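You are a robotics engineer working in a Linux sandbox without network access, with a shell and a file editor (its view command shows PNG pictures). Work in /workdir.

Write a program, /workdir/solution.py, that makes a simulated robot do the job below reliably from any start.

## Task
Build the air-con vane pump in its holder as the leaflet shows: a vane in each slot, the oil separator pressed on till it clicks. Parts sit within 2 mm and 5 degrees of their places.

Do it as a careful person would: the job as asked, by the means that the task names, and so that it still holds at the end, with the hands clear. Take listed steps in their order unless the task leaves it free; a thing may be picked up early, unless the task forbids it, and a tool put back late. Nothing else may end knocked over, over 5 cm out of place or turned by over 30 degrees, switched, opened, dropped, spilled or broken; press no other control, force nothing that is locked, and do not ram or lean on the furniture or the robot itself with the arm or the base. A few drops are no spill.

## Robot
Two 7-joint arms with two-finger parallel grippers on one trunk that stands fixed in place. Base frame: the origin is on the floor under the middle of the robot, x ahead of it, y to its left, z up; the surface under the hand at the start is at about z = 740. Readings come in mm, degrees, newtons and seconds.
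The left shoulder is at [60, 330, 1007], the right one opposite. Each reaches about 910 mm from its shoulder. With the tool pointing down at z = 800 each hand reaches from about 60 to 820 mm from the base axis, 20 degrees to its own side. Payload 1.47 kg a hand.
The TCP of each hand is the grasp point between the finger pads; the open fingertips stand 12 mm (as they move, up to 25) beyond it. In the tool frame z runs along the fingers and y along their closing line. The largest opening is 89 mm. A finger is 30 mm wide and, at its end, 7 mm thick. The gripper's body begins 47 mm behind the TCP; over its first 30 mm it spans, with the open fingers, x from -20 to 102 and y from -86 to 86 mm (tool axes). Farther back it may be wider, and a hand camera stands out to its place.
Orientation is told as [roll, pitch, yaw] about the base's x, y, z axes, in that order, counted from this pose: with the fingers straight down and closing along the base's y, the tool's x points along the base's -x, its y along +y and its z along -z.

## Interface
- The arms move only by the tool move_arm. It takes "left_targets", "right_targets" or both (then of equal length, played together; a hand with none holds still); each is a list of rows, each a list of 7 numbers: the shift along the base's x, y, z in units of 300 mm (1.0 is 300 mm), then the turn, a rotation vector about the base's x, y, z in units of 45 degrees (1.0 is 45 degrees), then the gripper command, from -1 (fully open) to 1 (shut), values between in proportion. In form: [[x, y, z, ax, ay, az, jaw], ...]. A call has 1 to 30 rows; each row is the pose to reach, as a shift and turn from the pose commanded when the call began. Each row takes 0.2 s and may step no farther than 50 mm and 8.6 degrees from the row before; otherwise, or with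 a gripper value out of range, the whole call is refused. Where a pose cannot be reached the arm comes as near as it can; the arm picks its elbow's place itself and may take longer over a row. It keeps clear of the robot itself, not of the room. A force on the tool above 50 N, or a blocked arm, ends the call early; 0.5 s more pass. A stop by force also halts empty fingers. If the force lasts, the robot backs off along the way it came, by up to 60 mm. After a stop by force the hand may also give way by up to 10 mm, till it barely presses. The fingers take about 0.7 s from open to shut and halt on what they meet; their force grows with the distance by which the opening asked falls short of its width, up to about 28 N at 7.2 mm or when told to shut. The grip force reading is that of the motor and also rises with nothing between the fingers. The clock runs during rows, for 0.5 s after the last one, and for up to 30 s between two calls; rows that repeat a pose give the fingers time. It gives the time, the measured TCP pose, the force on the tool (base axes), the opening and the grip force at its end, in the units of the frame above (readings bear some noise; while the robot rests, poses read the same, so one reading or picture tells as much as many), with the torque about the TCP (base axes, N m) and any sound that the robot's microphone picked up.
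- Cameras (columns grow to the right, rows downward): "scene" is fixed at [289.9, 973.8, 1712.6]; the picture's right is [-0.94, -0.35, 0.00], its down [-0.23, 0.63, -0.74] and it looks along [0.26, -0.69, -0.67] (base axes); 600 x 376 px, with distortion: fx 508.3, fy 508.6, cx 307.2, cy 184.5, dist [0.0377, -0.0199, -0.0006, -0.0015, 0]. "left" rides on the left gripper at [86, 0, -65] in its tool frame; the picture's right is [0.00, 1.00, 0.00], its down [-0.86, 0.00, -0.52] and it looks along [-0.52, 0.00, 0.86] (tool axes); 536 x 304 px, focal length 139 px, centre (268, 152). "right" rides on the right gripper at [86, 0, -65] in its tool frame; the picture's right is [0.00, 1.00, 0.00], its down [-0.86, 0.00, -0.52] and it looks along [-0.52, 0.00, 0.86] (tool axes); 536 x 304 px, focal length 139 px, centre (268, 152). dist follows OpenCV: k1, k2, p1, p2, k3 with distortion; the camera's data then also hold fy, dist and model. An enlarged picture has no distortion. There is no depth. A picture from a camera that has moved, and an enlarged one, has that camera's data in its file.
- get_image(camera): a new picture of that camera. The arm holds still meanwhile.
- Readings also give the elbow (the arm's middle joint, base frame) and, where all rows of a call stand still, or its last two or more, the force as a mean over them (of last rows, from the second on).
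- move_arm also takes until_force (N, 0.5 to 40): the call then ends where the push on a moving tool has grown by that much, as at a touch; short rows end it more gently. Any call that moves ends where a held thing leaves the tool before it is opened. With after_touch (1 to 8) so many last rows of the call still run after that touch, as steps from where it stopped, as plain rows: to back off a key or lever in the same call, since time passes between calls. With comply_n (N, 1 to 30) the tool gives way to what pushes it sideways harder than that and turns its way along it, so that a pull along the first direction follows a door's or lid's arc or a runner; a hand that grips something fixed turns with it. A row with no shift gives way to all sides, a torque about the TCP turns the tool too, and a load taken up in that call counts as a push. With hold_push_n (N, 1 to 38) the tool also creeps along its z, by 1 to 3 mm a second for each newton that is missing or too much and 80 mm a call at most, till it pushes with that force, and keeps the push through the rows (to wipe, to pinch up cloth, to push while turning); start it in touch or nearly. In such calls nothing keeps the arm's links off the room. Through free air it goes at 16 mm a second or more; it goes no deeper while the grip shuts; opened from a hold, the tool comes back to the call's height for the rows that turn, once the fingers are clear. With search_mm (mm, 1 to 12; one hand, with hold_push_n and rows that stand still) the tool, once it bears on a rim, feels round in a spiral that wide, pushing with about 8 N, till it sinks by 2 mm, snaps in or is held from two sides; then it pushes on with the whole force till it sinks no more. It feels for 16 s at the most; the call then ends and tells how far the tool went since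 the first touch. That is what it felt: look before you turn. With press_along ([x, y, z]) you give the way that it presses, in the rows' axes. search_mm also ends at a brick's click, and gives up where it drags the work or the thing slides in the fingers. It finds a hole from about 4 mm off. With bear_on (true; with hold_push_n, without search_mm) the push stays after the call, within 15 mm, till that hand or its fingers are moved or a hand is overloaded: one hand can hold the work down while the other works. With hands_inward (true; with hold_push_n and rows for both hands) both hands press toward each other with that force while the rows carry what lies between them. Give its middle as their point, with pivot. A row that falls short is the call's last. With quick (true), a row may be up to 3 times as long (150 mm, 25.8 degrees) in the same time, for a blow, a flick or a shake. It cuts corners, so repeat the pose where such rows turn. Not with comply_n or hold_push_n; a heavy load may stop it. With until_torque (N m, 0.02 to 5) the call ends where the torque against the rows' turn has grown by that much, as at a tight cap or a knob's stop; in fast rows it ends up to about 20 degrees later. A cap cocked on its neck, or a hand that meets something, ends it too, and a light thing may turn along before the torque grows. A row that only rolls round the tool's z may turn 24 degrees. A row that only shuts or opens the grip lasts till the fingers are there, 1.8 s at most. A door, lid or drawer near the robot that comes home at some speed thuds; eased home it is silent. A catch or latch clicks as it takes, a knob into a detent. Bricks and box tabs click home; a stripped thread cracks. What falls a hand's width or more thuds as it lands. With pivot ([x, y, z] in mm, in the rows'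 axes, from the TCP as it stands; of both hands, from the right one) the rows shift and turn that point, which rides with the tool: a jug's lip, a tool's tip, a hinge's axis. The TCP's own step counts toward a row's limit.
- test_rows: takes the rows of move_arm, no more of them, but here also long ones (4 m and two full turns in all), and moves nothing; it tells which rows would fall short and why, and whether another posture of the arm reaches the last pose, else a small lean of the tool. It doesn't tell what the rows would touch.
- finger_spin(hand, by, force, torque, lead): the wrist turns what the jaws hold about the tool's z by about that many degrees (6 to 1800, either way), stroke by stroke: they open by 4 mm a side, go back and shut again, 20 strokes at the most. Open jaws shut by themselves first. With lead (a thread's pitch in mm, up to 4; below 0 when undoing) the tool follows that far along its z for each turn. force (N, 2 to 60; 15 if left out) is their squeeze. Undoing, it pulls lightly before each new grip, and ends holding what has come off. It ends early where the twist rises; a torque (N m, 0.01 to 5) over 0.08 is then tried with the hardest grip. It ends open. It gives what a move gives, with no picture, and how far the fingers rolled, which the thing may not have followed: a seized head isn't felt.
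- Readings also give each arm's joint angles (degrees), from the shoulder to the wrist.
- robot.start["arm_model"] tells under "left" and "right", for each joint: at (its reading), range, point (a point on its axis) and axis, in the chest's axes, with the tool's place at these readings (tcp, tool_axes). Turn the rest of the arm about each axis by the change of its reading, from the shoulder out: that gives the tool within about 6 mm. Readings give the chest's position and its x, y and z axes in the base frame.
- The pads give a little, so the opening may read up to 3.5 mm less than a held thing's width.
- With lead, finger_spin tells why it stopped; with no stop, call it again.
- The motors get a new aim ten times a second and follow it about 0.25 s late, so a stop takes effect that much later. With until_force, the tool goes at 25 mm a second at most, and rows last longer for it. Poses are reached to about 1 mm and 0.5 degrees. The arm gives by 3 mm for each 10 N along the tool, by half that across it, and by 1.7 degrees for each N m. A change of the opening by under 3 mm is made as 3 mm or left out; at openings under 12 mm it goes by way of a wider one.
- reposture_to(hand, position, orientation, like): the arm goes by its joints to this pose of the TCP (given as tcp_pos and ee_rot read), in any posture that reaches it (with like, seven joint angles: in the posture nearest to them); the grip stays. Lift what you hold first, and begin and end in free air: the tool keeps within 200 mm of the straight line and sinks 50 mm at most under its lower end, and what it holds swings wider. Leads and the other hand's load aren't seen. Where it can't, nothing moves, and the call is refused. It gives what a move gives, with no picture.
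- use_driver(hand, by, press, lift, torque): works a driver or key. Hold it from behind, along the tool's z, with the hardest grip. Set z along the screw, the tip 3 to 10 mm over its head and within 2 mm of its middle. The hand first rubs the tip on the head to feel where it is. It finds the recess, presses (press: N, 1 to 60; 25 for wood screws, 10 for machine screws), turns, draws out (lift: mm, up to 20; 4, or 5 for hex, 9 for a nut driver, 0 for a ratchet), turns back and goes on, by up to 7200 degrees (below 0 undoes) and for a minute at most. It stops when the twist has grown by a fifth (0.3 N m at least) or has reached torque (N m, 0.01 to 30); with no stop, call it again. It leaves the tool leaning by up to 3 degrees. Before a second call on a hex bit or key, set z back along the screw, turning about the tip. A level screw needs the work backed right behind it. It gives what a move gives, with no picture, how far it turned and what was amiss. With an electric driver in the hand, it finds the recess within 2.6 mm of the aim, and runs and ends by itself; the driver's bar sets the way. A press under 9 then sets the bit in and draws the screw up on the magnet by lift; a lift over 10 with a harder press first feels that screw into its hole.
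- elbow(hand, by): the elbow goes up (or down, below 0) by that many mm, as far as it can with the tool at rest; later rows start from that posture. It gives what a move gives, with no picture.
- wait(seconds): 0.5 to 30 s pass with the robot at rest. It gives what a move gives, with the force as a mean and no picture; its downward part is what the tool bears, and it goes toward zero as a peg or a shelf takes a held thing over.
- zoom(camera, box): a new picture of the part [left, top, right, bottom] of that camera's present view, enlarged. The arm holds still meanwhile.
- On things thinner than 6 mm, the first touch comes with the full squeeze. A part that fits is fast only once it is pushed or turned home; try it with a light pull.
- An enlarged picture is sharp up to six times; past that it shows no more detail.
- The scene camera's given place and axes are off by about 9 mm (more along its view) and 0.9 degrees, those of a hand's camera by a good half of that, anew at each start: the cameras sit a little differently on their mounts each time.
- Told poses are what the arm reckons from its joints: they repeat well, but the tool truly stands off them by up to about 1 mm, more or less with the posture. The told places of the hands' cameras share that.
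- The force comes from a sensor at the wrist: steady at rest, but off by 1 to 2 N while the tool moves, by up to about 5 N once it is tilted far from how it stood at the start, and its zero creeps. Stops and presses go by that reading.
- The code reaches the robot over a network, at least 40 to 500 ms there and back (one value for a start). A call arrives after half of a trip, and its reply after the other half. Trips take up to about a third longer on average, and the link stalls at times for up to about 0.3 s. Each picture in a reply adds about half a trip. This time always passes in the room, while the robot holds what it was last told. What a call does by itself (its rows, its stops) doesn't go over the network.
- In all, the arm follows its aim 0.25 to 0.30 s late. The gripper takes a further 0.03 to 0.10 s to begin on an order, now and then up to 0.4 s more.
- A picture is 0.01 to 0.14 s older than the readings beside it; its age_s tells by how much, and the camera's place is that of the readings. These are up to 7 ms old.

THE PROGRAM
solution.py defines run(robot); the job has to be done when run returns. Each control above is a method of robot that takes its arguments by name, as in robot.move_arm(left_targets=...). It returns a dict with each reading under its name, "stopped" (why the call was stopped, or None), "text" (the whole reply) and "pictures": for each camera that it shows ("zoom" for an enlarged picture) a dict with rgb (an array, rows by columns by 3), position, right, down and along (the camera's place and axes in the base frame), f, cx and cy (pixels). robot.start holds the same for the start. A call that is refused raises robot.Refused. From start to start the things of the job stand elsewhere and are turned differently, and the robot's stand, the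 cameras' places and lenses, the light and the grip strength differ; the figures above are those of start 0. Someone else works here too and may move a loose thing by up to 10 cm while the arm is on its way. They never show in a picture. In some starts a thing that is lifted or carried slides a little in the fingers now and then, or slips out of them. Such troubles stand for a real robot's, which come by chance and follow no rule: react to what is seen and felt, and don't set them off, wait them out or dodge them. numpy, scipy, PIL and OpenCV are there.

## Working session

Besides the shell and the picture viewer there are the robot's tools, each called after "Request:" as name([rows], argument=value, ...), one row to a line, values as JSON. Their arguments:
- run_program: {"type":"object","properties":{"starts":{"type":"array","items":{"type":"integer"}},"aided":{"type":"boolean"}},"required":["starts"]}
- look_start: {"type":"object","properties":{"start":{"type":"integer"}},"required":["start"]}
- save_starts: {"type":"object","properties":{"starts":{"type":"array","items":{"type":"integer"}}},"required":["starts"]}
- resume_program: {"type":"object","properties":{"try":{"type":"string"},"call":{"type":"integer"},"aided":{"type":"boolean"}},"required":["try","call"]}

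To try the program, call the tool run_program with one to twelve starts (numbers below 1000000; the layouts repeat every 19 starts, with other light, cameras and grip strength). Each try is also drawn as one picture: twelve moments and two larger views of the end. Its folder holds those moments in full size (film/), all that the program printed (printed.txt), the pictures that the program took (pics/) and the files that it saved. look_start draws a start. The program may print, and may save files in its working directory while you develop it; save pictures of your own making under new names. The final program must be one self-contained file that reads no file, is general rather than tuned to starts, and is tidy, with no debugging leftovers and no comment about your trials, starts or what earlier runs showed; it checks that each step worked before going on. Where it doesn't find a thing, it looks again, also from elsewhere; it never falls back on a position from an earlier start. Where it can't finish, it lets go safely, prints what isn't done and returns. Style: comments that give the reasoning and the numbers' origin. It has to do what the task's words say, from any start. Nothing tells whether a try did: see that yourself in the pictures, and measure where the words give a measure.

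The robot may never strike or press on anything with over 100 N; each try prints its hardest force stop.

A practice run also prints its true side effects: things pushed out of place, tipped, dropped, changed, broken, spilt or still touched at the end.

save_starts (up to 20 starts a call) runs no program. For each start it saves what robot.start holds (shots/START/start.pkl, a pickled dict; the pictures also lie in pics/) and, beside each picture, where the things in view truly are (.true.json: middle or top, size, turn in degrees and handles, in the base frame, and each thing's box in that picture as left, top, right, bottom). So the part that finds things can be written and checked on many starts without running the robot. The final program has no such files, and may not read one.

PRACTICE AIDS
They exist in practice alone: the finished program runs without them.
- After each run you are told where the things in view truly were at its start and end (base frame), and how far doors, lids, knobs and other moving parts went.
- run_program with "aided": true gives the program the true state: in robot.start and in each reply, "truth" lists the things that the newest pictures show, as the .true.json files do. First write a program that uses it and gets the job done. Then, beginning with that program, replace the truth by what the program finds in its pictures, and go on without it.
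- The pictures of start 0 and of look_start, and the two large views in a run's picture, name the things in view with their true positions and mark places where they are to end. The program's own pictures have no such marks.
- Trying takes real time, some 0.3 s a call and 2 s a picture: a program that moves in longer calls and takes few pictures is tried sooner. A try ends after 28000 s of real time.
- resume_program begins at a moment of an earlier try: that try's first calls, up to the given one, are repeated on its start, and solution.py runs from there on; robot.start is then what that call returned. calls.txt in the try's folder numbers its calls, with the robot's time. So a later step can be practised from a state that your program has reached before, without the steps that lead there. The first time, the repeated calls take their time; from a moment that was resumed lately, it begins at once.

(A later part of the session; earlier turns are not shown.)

```bash
cd /workdir; wc -l src/*.py dev/*.py; cat src/a_geometry.py
```

```text
   337 src/a_geometry.py
   233 src/b_vision.py
   172 src/c_arm.py
   117 src/d_find.py
   161 src/e_plan.py
   285 src/f_bench.py
   296 src/g_job.py
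    40 dev/base0.py
    28 dev/crop.py
    52 dev/dbg.py
     9 dev/dbg0.py
    31 dev/e1.py
    43 dev/e2.py
    12 dev/e3.py
    18 dev/e4.py
    15 dev/e5.py
    10 dev/fk.py
    58 dev/geo0.py
    20 dev/m1.py
    38 dev/m2.py
    30 dev/m3.py
    12 dev/mont.py
    29 dev/off.py
    30 dev/show.py
  2076 total
"""Builds the air-con vane pump in its holder, in the order of the leaflet:
two dowel pins, cylinder, rotor, five vanes, rear plate, oil separator.

Every part goes through the same cycle: find it, measure its pose by fitting the edges of its
model to enlarged pictures of a hand camera, choose a hand and a grasp that suit both its present
and its final place, measure it again in the fingers, feel it home, and look whether it sits.

Lengths are in mm, angles in degrees, forces in N. A pose is a 4 x 4 matrix. The sizes of the
parts, the board and the gripper were measured in rectified pictures of the hand cameras.
"""
import itertools

import cv2
import numpy as np
from scipy import ndimage
from scipy.spatial.transform import Rotation

UP = np.array([0.0, 0.0, 1.0])


class Trouble(Exception):
    """A step didn't work; the caller may try it another way."""


# ------------------------------------------------------------------------------------------------
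# Poses
# ------------------------------------------------------------------------------------------------

def rot(vector):
    """Rotation matrix of a rotation vector."""
    return cv2.Rodrigues(np.radians(np.asarray(vector, float)))[0]


def rot_vector(matrix):
    return np.degrees(Rotation.from_matrix(matrix[:3, :3]).as_rotvec())


def pose(place=(0, 0, 0), axes=None):
    result = np.eye(4)
    result[:3, 3] = place
    if axes is not None:
        result[:3, :3] = axes
    return result


def spun(angle):
    """Pose that is only turned about z."""
    return pose(axes=rot([0, 0, angle]))


def inverse(frame):
    return pose(-frame[:3, :3].T @ frame[:3, 3], frame[:3, :3].T)


def apply(frame, points):
    return np.asarray(points, float) @ frame[:3, :3].T + frame[:3, 3]


def shifted(frame, shift):
    return pose(frame[:3, 3] + shift, frame[:3, :3])


def raised(frame, height):
    return shifted(frame, height * UP)


def nudged(frame, change, about=(0, 0, 0)):
    """The frame shifted by change[:3] and turned by change[3:] about one of its own points."""
    pivot, axes = apply(frame, about), rot(change[3:6]) @ frame[:3, :3]
    return pose(pivot + change[:3] - axes @ about, axes)


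def difference(goal, start):
    """The shift and the rotation vector that lead from one pose to another."""
    return np.r_[goal[:3, 3] - start[:3, 3], rot_vector(goal @ inverse(start))]


def length(vector):
    return float(np.linalg.norm(vector))


def unit(vectors):
    vectors = np.asarray(vectors, float)
    return vectors / np.maximum(np.linalg.norm(vectors, axis=-1, keepdims=True), 1e-9)


def heading(angle):
    return np.array([np.cos(np.radians(angle)), np.sin(np.radians(angle)), 0.0])


def bearing(vector):
    return float(np.degrees(np.arctan2(vector[1], vector[0])))


def angle_between(first, second):
    return float(np.degrees(np.arccos(np.clip(unit(first) @ unit(second), -1, 1))))


def swing(first, second):
    """Rotation vector of the shortest turn from one direction to another."""
    return unit(np.cross(first, second)) * angle_between(first, second)


def wrapped(angle, period=360.0):
    return (angle + period / 2) % period - period / 2


# ------------------------------------------------------------------------------------------------
# Models: solids (for what hides or touches what) and edges (for fitting to pictures)
# ------------------------------------------------------------------------------------------------

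class Round:
    """Upright round or oval cylinder."""

    def __init__(self, radius, bottom, top, at=(0, 0), radius_y=None):
        self.radius, self.bottom, self.top, self.at = radius, bottom, top, np.array(at, float)
        self.radius_y = radius_y or radius

    def distance(self, points):
        x, y = points[..., 0] - self.at[0], points[..., 1] - self.at[1]
        across = np.hypot(x, y * (self.radius / self.radius_y)) - self.radius
        along = np.maximum(self.bottom - points[..., 2], points[..., 2] - self.top)
        return np.where((across > 0) & (along > 0), np.hypot(across, along), np.maximum(across, along))

    def edges(self, step):
        return np.vstack([circle(self.radius, z, self.at, self.radius_y, step) for z in (self.bottom, self.top)])


class Box:
    def __init__(self, x, y, z, frame=None):
        self.low, self.high = np.sort(np.array([x, y, z], float), axis=1).T
        self.frame = np.eye(4) if frame is None else frame

    def distance(self, points):
        local = apply(inverse(self.frame), points)
        out = np.maximum(self.low - local, local - self.high)
        return np.linalg.norm(np.maximum(out, 0), axis=-1) + np.minimum(out.max(axis=-1), 0)

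    def corners(self):
        return apply(self.frame, list(itertools.product(*zip(self.low, self.high))))

    def edges(self, step):
        corners = self.corners()
        return np.vstack([segment(corners[i], corners[i | bit], step)
                          for i in range(8) for bit in (1, 2, 4) if not i & bit])


def circle(radius, z, at=(0, 0), radius_y=None, step=1.6):
    """Samples of a level edge: rows of a point and the edge's direction there."""
    radius_y = radius_y or radius
    t = np.linspace(0, 2 * np.pi, max(20, int(2 * np.pi * radius / step)), endpoint=False)
    points = np.c_[at[0] + radius * np.cos(t), at[1] + radius_y * np.sin(t), np.full(len(t), z)]
    return np.c_[points, unit(np.c_[-radius * np.sin(t), radius_y * np.cos(t), 0 * t])]


def segment(start, end, step=1.2):
    start, end = np.array(start, float), np.array(end, float)
    count = max(3, int(length(end - start) / step))
    points = start + np.outer((np.arange(count) + 0.5) / count, end - start)
    return np.c_[points, np.tile(unit(end - start), (count, 1))]


def moved_edges(frame, edges):
    return np.c_[apply(frame, edges[:, :3]), edges[:, 3:] @ frame[:3, :3].T]


class Shape:
    """A rigid thing. `marks` are the edges that tell its turn about z, which repeats every
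    `period` degrees; the outline of each of the `walls` depends on where it is seen from."""

    def __init__(self, solids, hollows=(), edges=(), marks=(), walls=(), period=None):
        self.solids, self.hollows, self.walls, self.period = solids, hollows, walls, period
        self.plain = np.vstack([np.empty((0, 6)), *edges])
        self.marks = np.vstack([np.empty((0, 6)), *marks])
        self.points = np.vstack([self.plain, self.marks])[:, :3]
        self.middle = (self.points.min(axis=0) + self.points.max(axis=0)) / 2
        self.size = float(np.linalg.norm(self.points - self.middle, axis=1).max())

    def distance(self, points):
        result = np.min([solid.distance(points) for solid in self.solids], axis=0)
        for hollow in self.hollows:
            result = np.maximum(result, -hollow.distance(points))
        return result

    def edges(self, eye, kind="all"):
        if kind == "marks":
            return self.marks
        rows = [self.plain, self.marks] if kind == "all" else [self.plain]
        for wall in self.walls:
            to_eye = eye[:2] - wall.at
            if length(to_eye) > 2 * wall.radius:
                aside = np.degrees(np.arccos(wall.radius / length(to_eye)))
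                for sign in (-1, 1):
                    foot = np.r_[wall.at, 0] + wall.radius * heading(bearing(to_eye) + sign * aside)
                    rows.append(segment(foot + (wall.bottom + 1) * UP, foot + (wall.top - 1) * UP))
        return np.vstack(rows)


# The pump's frame lies in the middle of the front head's top face. Its x runs through the two
# pin holes, away from the robot. Each part's own frame lies in the middle of its underside.
BOARD_Z, TABLE_Z = -46.0, -58.0
BOARD_X, BOARD_Y = (-120.0, 180.0), (-275.0, 275.0)
PIN_HOLES = [(38.0, 0.0), (-38.0, 0.0)]
PIN_CUPS = [(-15.0, 115.0), (-70.0, 115.0)]
VANE_BLOCKS = [(-50.0, -100.0 - 38.0 * k) for k in range(5)]
SPARE_STAND = (105.0, 150.0)
SLOT_ANGLES = [72.0 * k for k in range(5)]


def countersunk(radius, z, at=(0, 0), chamfer=0.9):
    return np.vstack([circle(radius + chamfer, z, at), circle(radius, z - chamfer, at)])


def rotor_marks():
    """Each of the five slots is 4.5 wide, 5.7 at its chamfered mouth."""
    rows = []
    for angle, side in itertools.product(SLOT_ANGLES, (-1, 1)):
        slot = [segment([9.5, side * 2.85, 76], [24.5, side * 2.85, 76]),
                segment([9.5, side * 2.25, 75.4], [24.5, side * 2.25, 75.4]),
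                segment([24.9, side * 2.25, 41], [24.9, side * 2.25, 75], 3)]
        rows.append(moved_edges(spun(angle), np.vstack(slot)))
    return rows


HEAD = Shape(
    [Round(46, -16, 0), Round(35, BOARD_Z, -16)],
    [Round(7.2, -50, 5)] + [Round(3.2, -9, 5, at) for at in PIN_HOLES],
    edges=[circle(46, -0.4), countersunk(7.2, 0)],
    marks=[countersunk(3.2, 0, at) for at in PIN_HOLES], period=180)
PIN = Shape(
    [Round(3, 0, 54)],
    edges=[circle(2.3, 54), circle(3, 53.2), circle(3, 0.8), circle(2.3, 0)], walls=[Round(3, 0, 54)])
CYLINDER = Shape(
    [Round(46, 0, 36)],
    [Round(25.6, -5, 41, radius_y=30.3)] + [Round(3.2, -5, 41, at) for at in PIN_HOLES],
    edges=[circle(45.7, 35.9), circle(46, 0.4, step=3)],
    marks=[circle(26.0, 36, radius_y=30.7)] + [countersunk(3.2, 36, at, 0.7) for at in PIN_HOLES],
    walls=[Round(46, 0, 36)], period=180)
ROTOR = Shape(
    [Round(7, 0, 94), Round(25, 40, 76)],
    [Box((9.4, 30), (-2.3, 2.3), (35, 80), spun(angle)) for angle in SLOT_ANGLES],
    edges=[circle(25, 76, step=1.2), circle(25, 40, step=2), circle(5.8, 94), circle(7, 92.8), circle(7, 1.2)],
    marks=rotor_marks(), walls=[Round(7, 0, 40), Round(25, 40, 76), Round(7, 76, 94)], period=72)
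VANE_BOX = Box((-7.5, 7.5), (-2, 2), (0, 35.5))
VANE = Shape([VANE_BOX], edges=[Box((-7.35, 7.35), (-1.9, 1.9), (0.2, 35.3)).edges(0.9)])
PLATE = Shape(
    [Round(46, 0, 12), Round(16, 12, 26)],
    [Round(7.2, -5, 31)] + [Round(3.2, -5, 31, at) for at in PIN_HOLES],
    edges=[circle(45.8, 11.8), circle(46, 0.4, step=3), circle(15.8, 25.9), circle(16, 12), circle(7.1, 26)],
    marks=[circle(3.0, 12, at) for at in PIN_HOLES], walls=[Round(46, 0, 12), Round(16, 12, 26)], period=180)
SEPARATOR = Shape(
    [Round(20, 0, 25), Round(17, 25, 28), Round(5, 28, 36)],
    [Round(16.2, -5, 14), Round(3, 30, 41)],
    edges=[circle(20, 0.3), circle(16.5, 0), circle(20, 25), circle(17, 28), circle(4.9, 35.9), circle(3, 36)],
    walls=[Round(20, 0, 25), Round(5, 28, 36)])
CUP = Shape([Round(11.5, 0, 16)], [Round(3.5, 0, 21)], edges=[circle(11.5, 16, step=1)])
BLOCK_BOX = Box((-13.1, 13.1), (-7.1, 7.1), (0, 10))
BLOCK = Shape([BLOCK_BOX], [Box((-8, 8), (-2.5, 2.5), (0, 15))], edges=[BLOCK_BOX.edges(1.2)])
STAND = Shape([Round(15.5, 0, 40)], [Round(7.4, 0, 45)], edges=[circle(15.5, 40), circle(15.5, 0)])
BOARD_BOX = Box(BOARD_X, BOARD_Y, (TABLE_Z, BOARD_Z))
BOARD = Shape([BOARD_BOX], edges=[BOARD_BOX.edges(6)])
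# The leaflet leans back from just behind the board.
LEAFLET_BOX = Box((0, 60), (-225, 225), (0, 340), pose([192, 0, TABLE_Z], rot([0, 37, 0])))
LEAFLET = Shape([LEAFLET_BOX], edges=[LEAFLET_BOX.edges(15)])
# The part of the table where loose things can lie.
TABLE_BOX = Box((-385, 420), (-500, 560), (TABLE_Z - 60, TABLE_Z))
TABLE = Shape([TABLE_BOX], edges=[TABLE_BOX.edges(200)])


class Thing:
    def __init__(self, name, shape, frame=None):
        self.name, self.shape, self.pose = name, shape, frame

    def middle(self):
        return apply(self.pose, self.shape.middle)

    def points(self):
        return apply(self.pose, self.shape.points)

    def distance(self, points):
        return self.shape.distance(apply(inverse(self.pose), points))


def turned_like(shape, frame, model):
    """Of the poses that the shape can't tell from this one, the nearest to the model."""
    period = 180 if shape is VANE else shape.period or 0.01
    return frame @ spun(period * round(bearing(frame[:3, :3].T @ model[:3, 0]) / period))


def move_all(things, frame):
    """Moves the things as one body, till the first one has this pose."""
    move = frame @ inverse(things[0].pose)
    for thing in things:
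        thing.pose = move @ thing.pose


# The gripper, in the tool frame.
WIDEST = 88.8


def fingertip(gap):
    """How far the fingertips stand beyond the TCP. They ride on links of 55 mm, which point
    straight ahead at an opening of 18 mm (found by touching the table)."""
    return 25.2 - 55 + np.sqrt(55 ** 2 - ((gap - 18) / 2) ** 2)


def gripper_boxes(gap):
    tip, boxes = fingertip(gap), []
    for side in (-1, 1):
        for half_width, outer, back, front in ((15, 7, 40, 0), (8, 14, 40, 7), (15, 22, 56, 38),
                                               (9, 32, 70, 50), (9, 44, 100, 57)):
            boxes.append(Box((-half_width, half_width), (side * gap / 2, side * (gap / 2 + outer)),
                             (tip - back, tip - front)))
    body = Box((-34, 34), (-55, 55), (-160, -46))
    back_box = Box((-64, -34), (-25, 25), (-128, -78))
    wrist = Box((-48, 48), (-48, 48), (-290, -160))
    camera = Box((34, 115), (-22, 22), (-125, -54))
    return boxes + [body, back_box, wrist, camera]


def gripper(tool, gap):
    boxes = gripper_boxes(gap)
    outline = [np.c_[box.corners(), np.zeros((8, 3))] for box in boxes]
    outline += [boxes[0].edges(5), boxes[5].edges(5)]
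    return Thing("gripper", Shape(boxes, edges=outline), tool)


def clearance(mover, things, enough=30.0):
    """Least distance between one thing and some others; from `enough` on it isn't told exactly."""
    least, own = enough, mover.points()
    low, high = own.min(axis=0) - enough, own.max(axis=0) + enough
    for thing in things:
        theirs = thing.points()
        if (theirs.min(axis=0) > high).any() or (theirs.max(axis=0) < low).any():
            continue
        least = min(least, thing.distance(own).min(), mover.distance(theirs[::2]).min())
    return least
```

```bash
cd /workdir; cat src/b_vision.py src/c_arm.py
```

```text
# ------------------------------------------------------------------------------------------------
# Measuring poses in pictures
# ------------------------------------------------------------------------------------------------

# A hand camera's nominal place on the tool; its true place is measured at the start.
NOMINAL_MOUNT = pose([86.3, 0, -64.6], rot([0, -31.15, 0]) @ rot([0, 0, 90]))
PICTURE, FOCAL = np.array([536.0, 304.0]), 138.8
# Nothing but the camera's own housing is nearer to it than this.
OWN_HOUSING = 45.0
RAY_STEPS = np.cumsum(np.minimum(0.9 * 1.13 ** np.arange(52), 3.0))

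# ln(R/G) and ln(G/B) of the things in view, counted from grey; shade hardly changes them.
GREY, BRASS, WOOD, RED = range(4)
COLOURS = np.array([[0.0, 0.0], [0.15, 0.53], [0.13, 0.245], [0.555, 0.145]], np.float32)


def tints(rgb):
    tone = np.log(cv2.GaussianBlur(rgb.astype(np.float32), (0, 0), 0.8) + 8)
    return tone[..., :2] - tone[..., 1:]


class View:
    """A picture of a hand camera, with the tool's pose and opening at that moment."""

    def __init__(self, picture, arm):
        self.rgb, self.f = picture["rgb"], picture["f"]
        self.centre = np.array([picture["cx"], picture["cy"]]) - 0.5
        self.arm, self.gap = arm, arm.gap
        # The camera's axes are told more finely than the tool's angles.
        axes = Rotation.from_matrix(np.c_[picture["right"], picture["down"], picture["along"]])
        self.tool = pose(arm.tool[:3, 3], axes.as_matrix() @ NOMINAL_MOUNT[:3, :3].T)
        # On a log scale an edge is as strong in the shade as in the light.
        self.tone = np.log(cv2.GaussianBlur(self.rgb.astype(np.float32), (0, 0), 0.7) + 25)
        self.slopes = [cv2.Sobel(self.tone, cv2.CV_32F, *order) / 8 for order in ((1, 0), (0, 1))]
        self.grain = max(float(np.median(np.linalg.norm(self.slopes[0], axis=2))), 0.006)
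        self.edge_maps = {}

    def camera(self):
        return self.tool @ self.arm.mount

    def pixels(self, seen):
        """Columns and rows of points that are given in the camera's frame."""
        return self.centre + self.f * seen[..., :2] / np.maximum(seen[..., 2:], 1.0)

    def project(self, points):
        return self.pixels(apply(inverse(self.camera()), points))

    def on_level(self, pixels, height):
        """Where the rays through these pixels meet a level plane."""
        camera, slopes = self.camera(), (np.asarray(pixels, float) - self.centre) / self.f
        rays = np.concatenate([slopes, np.ones_like(slopes[..., :1])], axis=-1) @ camera[:3, :3].T
        return camera[:3, 3] + rays * (height - camera[2, 3]) / np.minimum(rays[..., 2:], -0.05)

    def outline(self, things):
        """Mask of the pixels that these things cover."""
        mask = np.zeros(self.rgb.shape[:2], np.uint8)
        for thing in things:
            for solid in thing.shape.solids:
                seen = apply(inverse(self.camera()) @ thing.pose, solid.edges(3)[:, :3])
                pixels = self.pixels(seen[seen[:, 2] > OWN_HOUSING])
                if len(pixels):
                    cv2.fillConvexPoly(mask, cv2.convexHull(np.round(pixels).astype(np.int32)), 1)
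        return mask > 0

    def colours(self):
        """For each pixel the nearest of the COLOURS."""
        tint = tints(self.rgb) - self.arm.cast
        return np.linalg.norm(tint[:, :, None] - COLOURS, axis=3).argmin(axis=2)

    def inside(self, pixels, border=4):
        return ((pixels > border) & (pixels < PICTURE - 1 - border)).all(axis=-1)

    def edge_map(self, tolerance):
        """For eight directions: whether an edge of that direction lies near each pixel."""
        if tolerance not in self.edge_maps:
            across = [heading(22.5 * k) for k in range(8)]
            slope = np.array([np.linalg.norm(self.slopes[0] * n[0] + self.slopes[1] * n[1], axis=2)
                              for n in across], np.float32)
            strength = slope ** 2 / (slope ** 2 + (5 * self.grain) ** 2) * (slope / (slope.max(axis=0) + 1e-6)) ** 6
            self.edge_maps[tolerance] = ndimage.gaussian_filter(
                ndimage.maximum_filter(strength, (1, tolerance, tolerance)), (0, tolerance / 3, tolerance / 3))
        return self.edge_maps[tolerance]

    def nearest_edges(self, pixels, normals, reach):
        """Looks along each normal for the picture's edge: how far off it is, and how clear."""
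        steps = np.arange(-reach - 2, reach + 2.01, 0.5)
        line = pixels[:, None] + steps[None, :, None] * normals[:, None]
        along = normals[:, None, ::-1] * [1, -1]
        profile = 0
        for aside in (-1.5, 0, 1.5):
            where = (line + aside * along).astype(np.float32)
            profile = profile + cv2.remap(self.tone, where[..., 0], where[..., 1], cv2.INTER_LINEAR,
                                          borderMode=cv2.BORDER_REPLICATE)
        slope = np.linalg.norm(ndimage.gaussian_filter1d(profile, 1.2, axis=1, order=1), axis=2) * 2 / 3
        clear = slope ** 2 / (slope ** 2 + (4 * self.grain) ** 2)
        peak = np.zeros(slope.shape, bool)
        peak[:, 3:-3] = (slope[:, 3:-3] >= slope[:, 2:-4]) & (slope[:, 3:-3] > slope[:, 4:-2])
        merit = peak * clear * slope ** 0.3 * np.exp(-0.5 * (steps / reach) ** 2)
        row, best = np.arange(len(pixels)), np.clip(merit.argmax(axis=1), 1, len(steps) - 2)
        before, at, after = (slope[row, best + k] for k in (-1, 0, 1))
        offset = steps[best] + np.clip(0.25 * (before - after) / np.minimum(before - 2 * at + after, -1e-9), -0.5, 0.5)
        return offset, peak[row, best] * clear[row, best]


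def hidden(eye, points, things):
    """Which of the points can't be seen from the eye: each ray is walked through the solids."""
    result = np.zeros(len(points), bool)
    if not len(points):
        return result
    rays = points[:, None] + unit(eye - points)[:, None] * RAY_STEPS[None, :, None]
    rays[RAY_STEPS > np.linalg.norm(eye - points, axis=1)[:, None] - OWN_HOUSING] = 1e4
    for thing in things:
        near = (np.linalg.norm(rays - thing.middle(), axis=2) < thing.shape.size + 2) & ~result[:, None]
        if near.any():
            result[np.nonzero(near)[0][thing.distance(rays[near]) < -0.3]] = True
    return result


def visible_edges(view, thing, others=(), kind="all", most=700):
    """The thing's edges, in its own frame, that the view should show."""
    eye = view.camera()[:3, 3]
    edges = thing.shape.edges(apply(inverse(thing.pose), eye), kind)
    edges = edges[::1 + len(edges) // most]
    edges = edges[view.inside(view.project(apply(thing.pose, edges[:, :3])))]
    blockers = [thing, gripper(view.tool, view.gap), *(other for other in others if other is not thing)]
    return edges[~hidden(eye, apply(thing.pose, edges[:, :3]), blockers)]


def edge_normals(view, seen_from, edges):
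    pixels = view.pixels(apply(seen_from, edges[:, :3]))
    along = unit(view.pixels(apply(seen_from, edges[:, :3] + 0.1 * edges[:, 3:])) - pixels)
    return pixels, along[:, ::-1] * [1, -1]


def edge_score(view, frame, edges, shifts, tolerance):
    """For each shift of the frame: the sum of the picture's edge strength along these edges."""
    if not len(edges):
        return np.zeros(len(shifts))
    normals = edge_normals(view, inverse(view.camera()) @ frame, edges)[1]
    direction = np.round(np.degrees(np.arctan2(normals[:, 1], normals[:, 0])) / 22.5).astype(int) % 8
    pixels = view.project(apply(frame, edges[:, :3])[None] + shifts[:, None])
    column, row = np.moveaxis(np.clip(np.round(pixels), 0, PICTURE - 1).astype(int), -1, 0)
    return (view.edge_map(tolerance)[direction, row, column] * view.inside(pixels)).sum(axis=1)


def scan(views, shape, frames, span, others=(), kind="plain", step=1.5, plane=((1, 0, 0), (0, 1, 0))):
    """Slides each frame over a square, level unless another plane is given. Gives (score, best
    place) for each, best first."""
    ticks = np.arange(-(span // step), span // step + 1) * step
    shifts = np.array(list(itertools.product(ticks, ticks))) @ np.array(plane, float)
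    found = []
    for frame in frames:
        total, count = np.zeros(len(shifts)), 0
        for view in views:
            edges = visible_edges(view, Thing("", shape, frame), others, kind, most=300)
            scale = view.f / length(apply(frame, shape.middle) - view.camera()[:3, 3])
            total += edge_score(view, frame, edges, shifts, 1 + 2 * max(1, int(round(0.6 * step * scale))))
            count += len(edges)
        found.append((total.max() / (count + 10), shifted(frame, shifts[total.argmax()])))
    return sorted(found, key=lambda entry: -entry[0])


def best_turn(views, shape, frame, others=()):
    """The frame, turned about its z till the shape's marks lie on edges."""
    if not shape.period:
        return frame
    turns = [frame @ spun(angle) for angle in np.arange(0, shape.period, 2.5)]
    return scan(views, shape, turns, 0, others, "marks", step=1.0)[0][1]


def fit_edges(terms, sigma, reaches):
    """Least squares on the distances between model edges and picture edges.

    Each term is (view, edges, function from the unknowns to the model's pose in the camera's
    frame). The unknowns start at 0 and are expected within sigma. The search for edges narrows
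    by `reaches` (pixels). Gives the unknowns and the share of the edges that the pictures confirm."""
    sigma = np.array(sigma, float)
    x, free = np.zeros(len(sigma)), np.nonzero(sigma)[0]
    terms = [term for term in terms if len(term[1]) > 5]
    if not terms:
        return x, 0.0
    for reach in reaches:
        found = []
        for view, edges, place in terms:
            pixels, normals = edge_normals(view, place(x), edges)
            offset, clear = view.nearest_edges(pixels, normals, reach)
            found.append((pixels + offset[:, None] * normals, normals, clear * view.inside(pixels)))
        clear = np.concatenate([entry[2] for entry in found])

        def misses(values):
            return np.concatenate([((view.pixels(apply(place(values), edges[:, :3])) - goal) * normals).sum(axis=1)
                                   for (view, edges, place), (goal, normals, _) in zip(terms, found)])

        miss = misses(x)
        slopes = np.zeros((len(miss), len(free)))
        for column, index in enumerate(free):
            slopes[:, column] = (misses(x + 0.01 * np.eye(len(x))[index]) - miss) / 0.01
        for _ in range(4):
            # Neighbouring samples err alike, so each counts only in part against the expectation.
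            weight = 0.3 * clear / (1 + (miss / (0.4 * reach)) ** 2) ** 2
            step = -np.linalg.solve(slopes.T @ (slopes * weight[:, None]) + np.diag(sigma[free] ** -2),
                                    slopes.T @ (weight * miss) + x[free] / sigma[free] ** 2)
            x[free] += step
            miss = miss + slopes @ step
    return x, float(np.mean(clear * (np.abs(miss) < 1.0)))


def refine(views, things, sigma, others=(), reaches=(6, 4, 3, 2, 1.5, 1.5), axes=None):
    """Moves the things, as one body, onto their edges. sigma holds three shifts and three turns,
    along `axes` (the base's unless given). Gives the first thing's new pose and the confirmed share."""
    first, axes = things[0], np.eye(3) if axes is None else axes

    def moved(x):
        return nudged(first.pose, np.r_[axes @ x[:3], axes @ x[3:]], first.shape.middle)

    terms = []
    for view, thing in itertools.product(views, things):
        edges = visible_edges(view, thing, {*others, *things})
        edges = moved_edges(inverse(first.pose) @ thing.pose, edges)
        terms.append((view, edges, lambda x, to_camera=inverse(view.camera()): to_camera @ moved(x)))
    x, share = fit_edges(terms, sigma, reaches)
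    return moved(x), share


def confirmed(view, frame, edges):
    """The share of these edges that the picture shows just where they should be."""
    if not len(edges):
        return 0.0
    pixels, normals = edge_normals(view, inverse(view.camera()) @ frame, edges)
    offset, clear = view.nearest_edges(pixels, normals, 2)
    return float(np.mean(clear * (np.abs(offset) < 2)))


# ------------------------------------------------------------------------------------------------
# One arm
# ------------------------------------------------------------------------------------------------

FINGERS_DOWN = np.diag([-1.0, 1.0, -1.0])
# From the arm model: shoulder to wrist is 649 mm when stretched, and the wrist lies 247 mm
# behind the TCP and 76 mm beside the tool's axis.
ARM_LENGTH, WRIST_BACK, WRIST_ASIDE = 649.0, 247.0, 76.0
# The last joint has 350 degrees, counted from where the camera faces the shoulder.
WRIST_TURN = 335.0


def tool_axes(yaw, lean=(0, 0, 0)):
    return rot(lean) @ rot([0, 0, yaw]) @ FINGERS_DOWN


def lean_and_yaw(tool):
    lean = swing(-UP, tool[:3, 2])
    return lean, bearing(-(rot(-lean) @ tool[:3, 0]))


class Arm:
    def __init__(self, robot, side):
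        self.robot, self.side, self.sign = robot, side, 1 if side == "left" else -1
        self.shoulder = np.array([60.0, 330.0 * self.sign, 1007.0])
        self.mount, self.cast = NOMINAL_MOUNT, np.zeros(2, np.float32)
        self.held, self.grasp, self.width = None, None, 0.0
        self.parked, self.clicks = False, 0
        self.read(robot.start)
        self.aim, self.jaw = self.tool, 1 - 2 * min(self.gap / WIDEST, 1)

    def read(self, reply):
        def value(name):
            return np.array(reply[f"{self.side}_{name}"], float)

        angles = Rotation.from_euler("xyz", value("ee_rot"), degrees=True).as_matrix()
        self.tool = pose(value("tcp_pos"), angles @ FINGERS_DOWN)
        self.force, self.torque = value("force"), value("wrist_torque")
        self.gap, self.joints = float(value("finger_gap")), value("joint angles")
        self.stopped = reply["stopped"]
        self.clicks += any(sound in reply["text"] for sound in ("snap", "click"))
        if self.held:
            self.held.pose = self.tool @ self.grasp

    def rest(self, seconds=0.5):
        self.read(self.robot.wait(seconds=seconds))

    # What the arm can reach

    def azimuth(self, tool):
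        return bearing(apply(tool, [0, 0, -WRIST_BACK]) - self.shoulder)

    def wrist_turn(self, tool):
        return self.sign * (lean_and_yaw(tool)[1] - self.azimuth(tool)) % 360

    def spare_reach(self, tool):
        local = apply(inverse(tool), self.shoulder)
        return ARM_LENGTH - np.hypot(length(local[:2]) - WRIST_ASIDE, local[2] + WRIST_BACK)

    def reaches(self, tool, spare=10.0):
        return self.spare_reach(tool) > spare and 5 < self.wrist_turn(tool) < WRIST_TURN

    # Moving

    def send(self, changes, **options):
        """One call of move_arm; each change is a shift and a rotation vector."""
        rows = [[*(change[:3] / 300), *(change[3:] / 45), self.jaw] for change in changes]
        self.read(self.robot.move_arm(**{f"{self.side}_targets": np.array(rows).tolist()}, **options))

    def play(self, frames, **options):
        """Goes through these tool poses; tells whether it came to the last."""
        for first in range(0, len(frames), 30):
            part = frames[first:first + 30]
            self.send([difference(frame, self.aim) for frame in part], **options)
            self.aim = part[-1]
            miss = difference(self.aim, self.tool)
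            if self.stopped or length(miss[:3]) > 3 + 0.8 * length(self.force) or length(miss[3:]) > 3:
                self.aim = self.tool
                return False
        return True

    def straight(self, goal, step=25.0, **options):
        change = difference(goal, self.aim)
        count = int(max(length(change[:3]) / step, length(change[3:]) / 6)) + 1
        return self.play([nudged(self.aim, change * (k + 1) / count) for k in range(count)], **options)

    def settle(self, goal, within=0.3):
        """Takes out what the joints' friction leaves of a move's error."""
        for _ in range(3):
            miss = difference(goal, self.tool)
            if length(miss[:3]) < within and length(miss[3:]) < 0.35:
                break
            self.aim = self.tool
            self.straight(goal)
        self.aim = goal

    def feel(self, height, force):
        """Goes straight down to that height, or till the push has grown by that force."""
        line = self.aim
        arrived = self.straight(raised(line, height - line[2, 3]), step=4, until_force=force)
        if not arrived:
            self.aim = raised(line, self.tool[2, 3] - line[2, 3])
        return arrived

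    def press(self, line, done):
        """Presses down along the line through this pose, harder and harder till done() says so.

        Under a push the arm sags by about 0.9 mm for each newton, slides outward by 0.24 mm and
        leans by 0.065 degrees. That is allowed for, and the rest is taken out between the steps.
        The tool yields to sideways forces, as the board would slide at about 20 N."""
        outward = heading(bearing(line[:3, 3] - self.shoulder))
        drift = np.r_[0.24 * outward, 0.065 * np.cross(outward, UP)]
        total, last, result = np.zeros(6), 0, False
        for force in (5, 9, 13, 17, 21, 25, 29, 33, 36, 38, 38):
            miss = difference(line, self.tool) + np.r_[0.4 * self.force, 0, 0, 0]
            step = 0.6 * miss * [1, 1, 0, 1, 1, 1] - (force - last) * drift
            self.send([step * share for share in (0.3, 0.6, 0.8, 1, 1, 1)], hold_push_n=force, press_along=[0, 0, -1])
            total, last = total + step, force
            note("press", force, difference(self.tool, line), self.force, self.stopped)
            result = done()
            if result or self.stopped:
                break
        if self.stopped:
            total, last = np.zeros(6), 0
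        relief = np.r_[0.9 * last * UP, 0, 0, 0] - total
        self.send([relief * k / 5 for k in range(1, 6)] + [relief + np.r_[12 * UP, 0, 0, 0]])
        self.aim = self.tool
        return result

    def sweep(self, start, goal):
        """Poses from start to goal that go round the gap in the last joint's range."""
        (lean_0, yaw_0), (lean_1, _) = lean_and_yaw(start), lean_and_yaw(goal)
        turned = self.wrist_turn(start)
        turned += 360 * round((self.joints[6] + 175 - turned) / 360)
        turn = self.sign * (self.wrist_turn(goal) - turned) + wrapped(self.azimuth(goal) - self.azimuth(start))
        shift = goal[:3, 3] - start[:3, 3]
        # A row may go 50 mm and 8.6 degrees; the first and last two are shorter, to spare the grip.
        count = int(max(length(shift) / 42, (abs(turn) + length(lean_1 - lean_0)) / 8.2)) + 1
        paces = np.array([0.35, 0.7] + [1.0] * max(count - 2, 0) + [0.7, 0.35])
        return [pose(start[:3, 3] + shift * share, tool_axes(yaw_0 + turn * share, lean_0 + (lean_1 - lean_0) * share))
                for share in np.cumsum(paces) / paces.sum()]

    def raise_elbow(self):
        """The elbow drifts sideways as the hand turns; at its highest it is clear of the room."""
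        if abs(self.joints[2]) > (15 if self.side == "right" else 45):
            self.read(self.robot.elbow(hand=self.side, by=100))
            self.aim = self.tool

    def open_to(self, gap):
        jaw = 1 - 2 * gap / WIDEST
        if jaw != self.jaw:
            self.jaw = jaw
            self.play([self.aim])

    # Looking

    def look(self, points=None, margin=0.0, box=None):
        """An enlarged picture of these points and `margin` mm around them, or of a box of pixels."""
        self.rest()
        if box is None:
            seen = apply(inverse(self.tool @ self.mount), points)
            depth = np.maximum(seen[:, 2:], 20)
            pixels, around = PICTURE / 2 + FOCAL * seen[:, :2] / depth, FOCAL * margin / depth
            low, high = (pixels - around).min(axis=0), (pixels + around).max(axis=0)
            # Enlarged pictures gain detail up to six times.
            half = PICTURE / 2 * np.clip(((high - low) / PICTURE).max(), 1 / 6, 0.9)
            middle = np.clip((low + high) / 2, half, PICTURE - half)
            box = [*(middle - half), *(middle + half)]
        reply = self.robot.zoom(camera=self.side, box=[float(edge) for edge in box])
        return View(reply["pictures"]["zoom"], self)
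```

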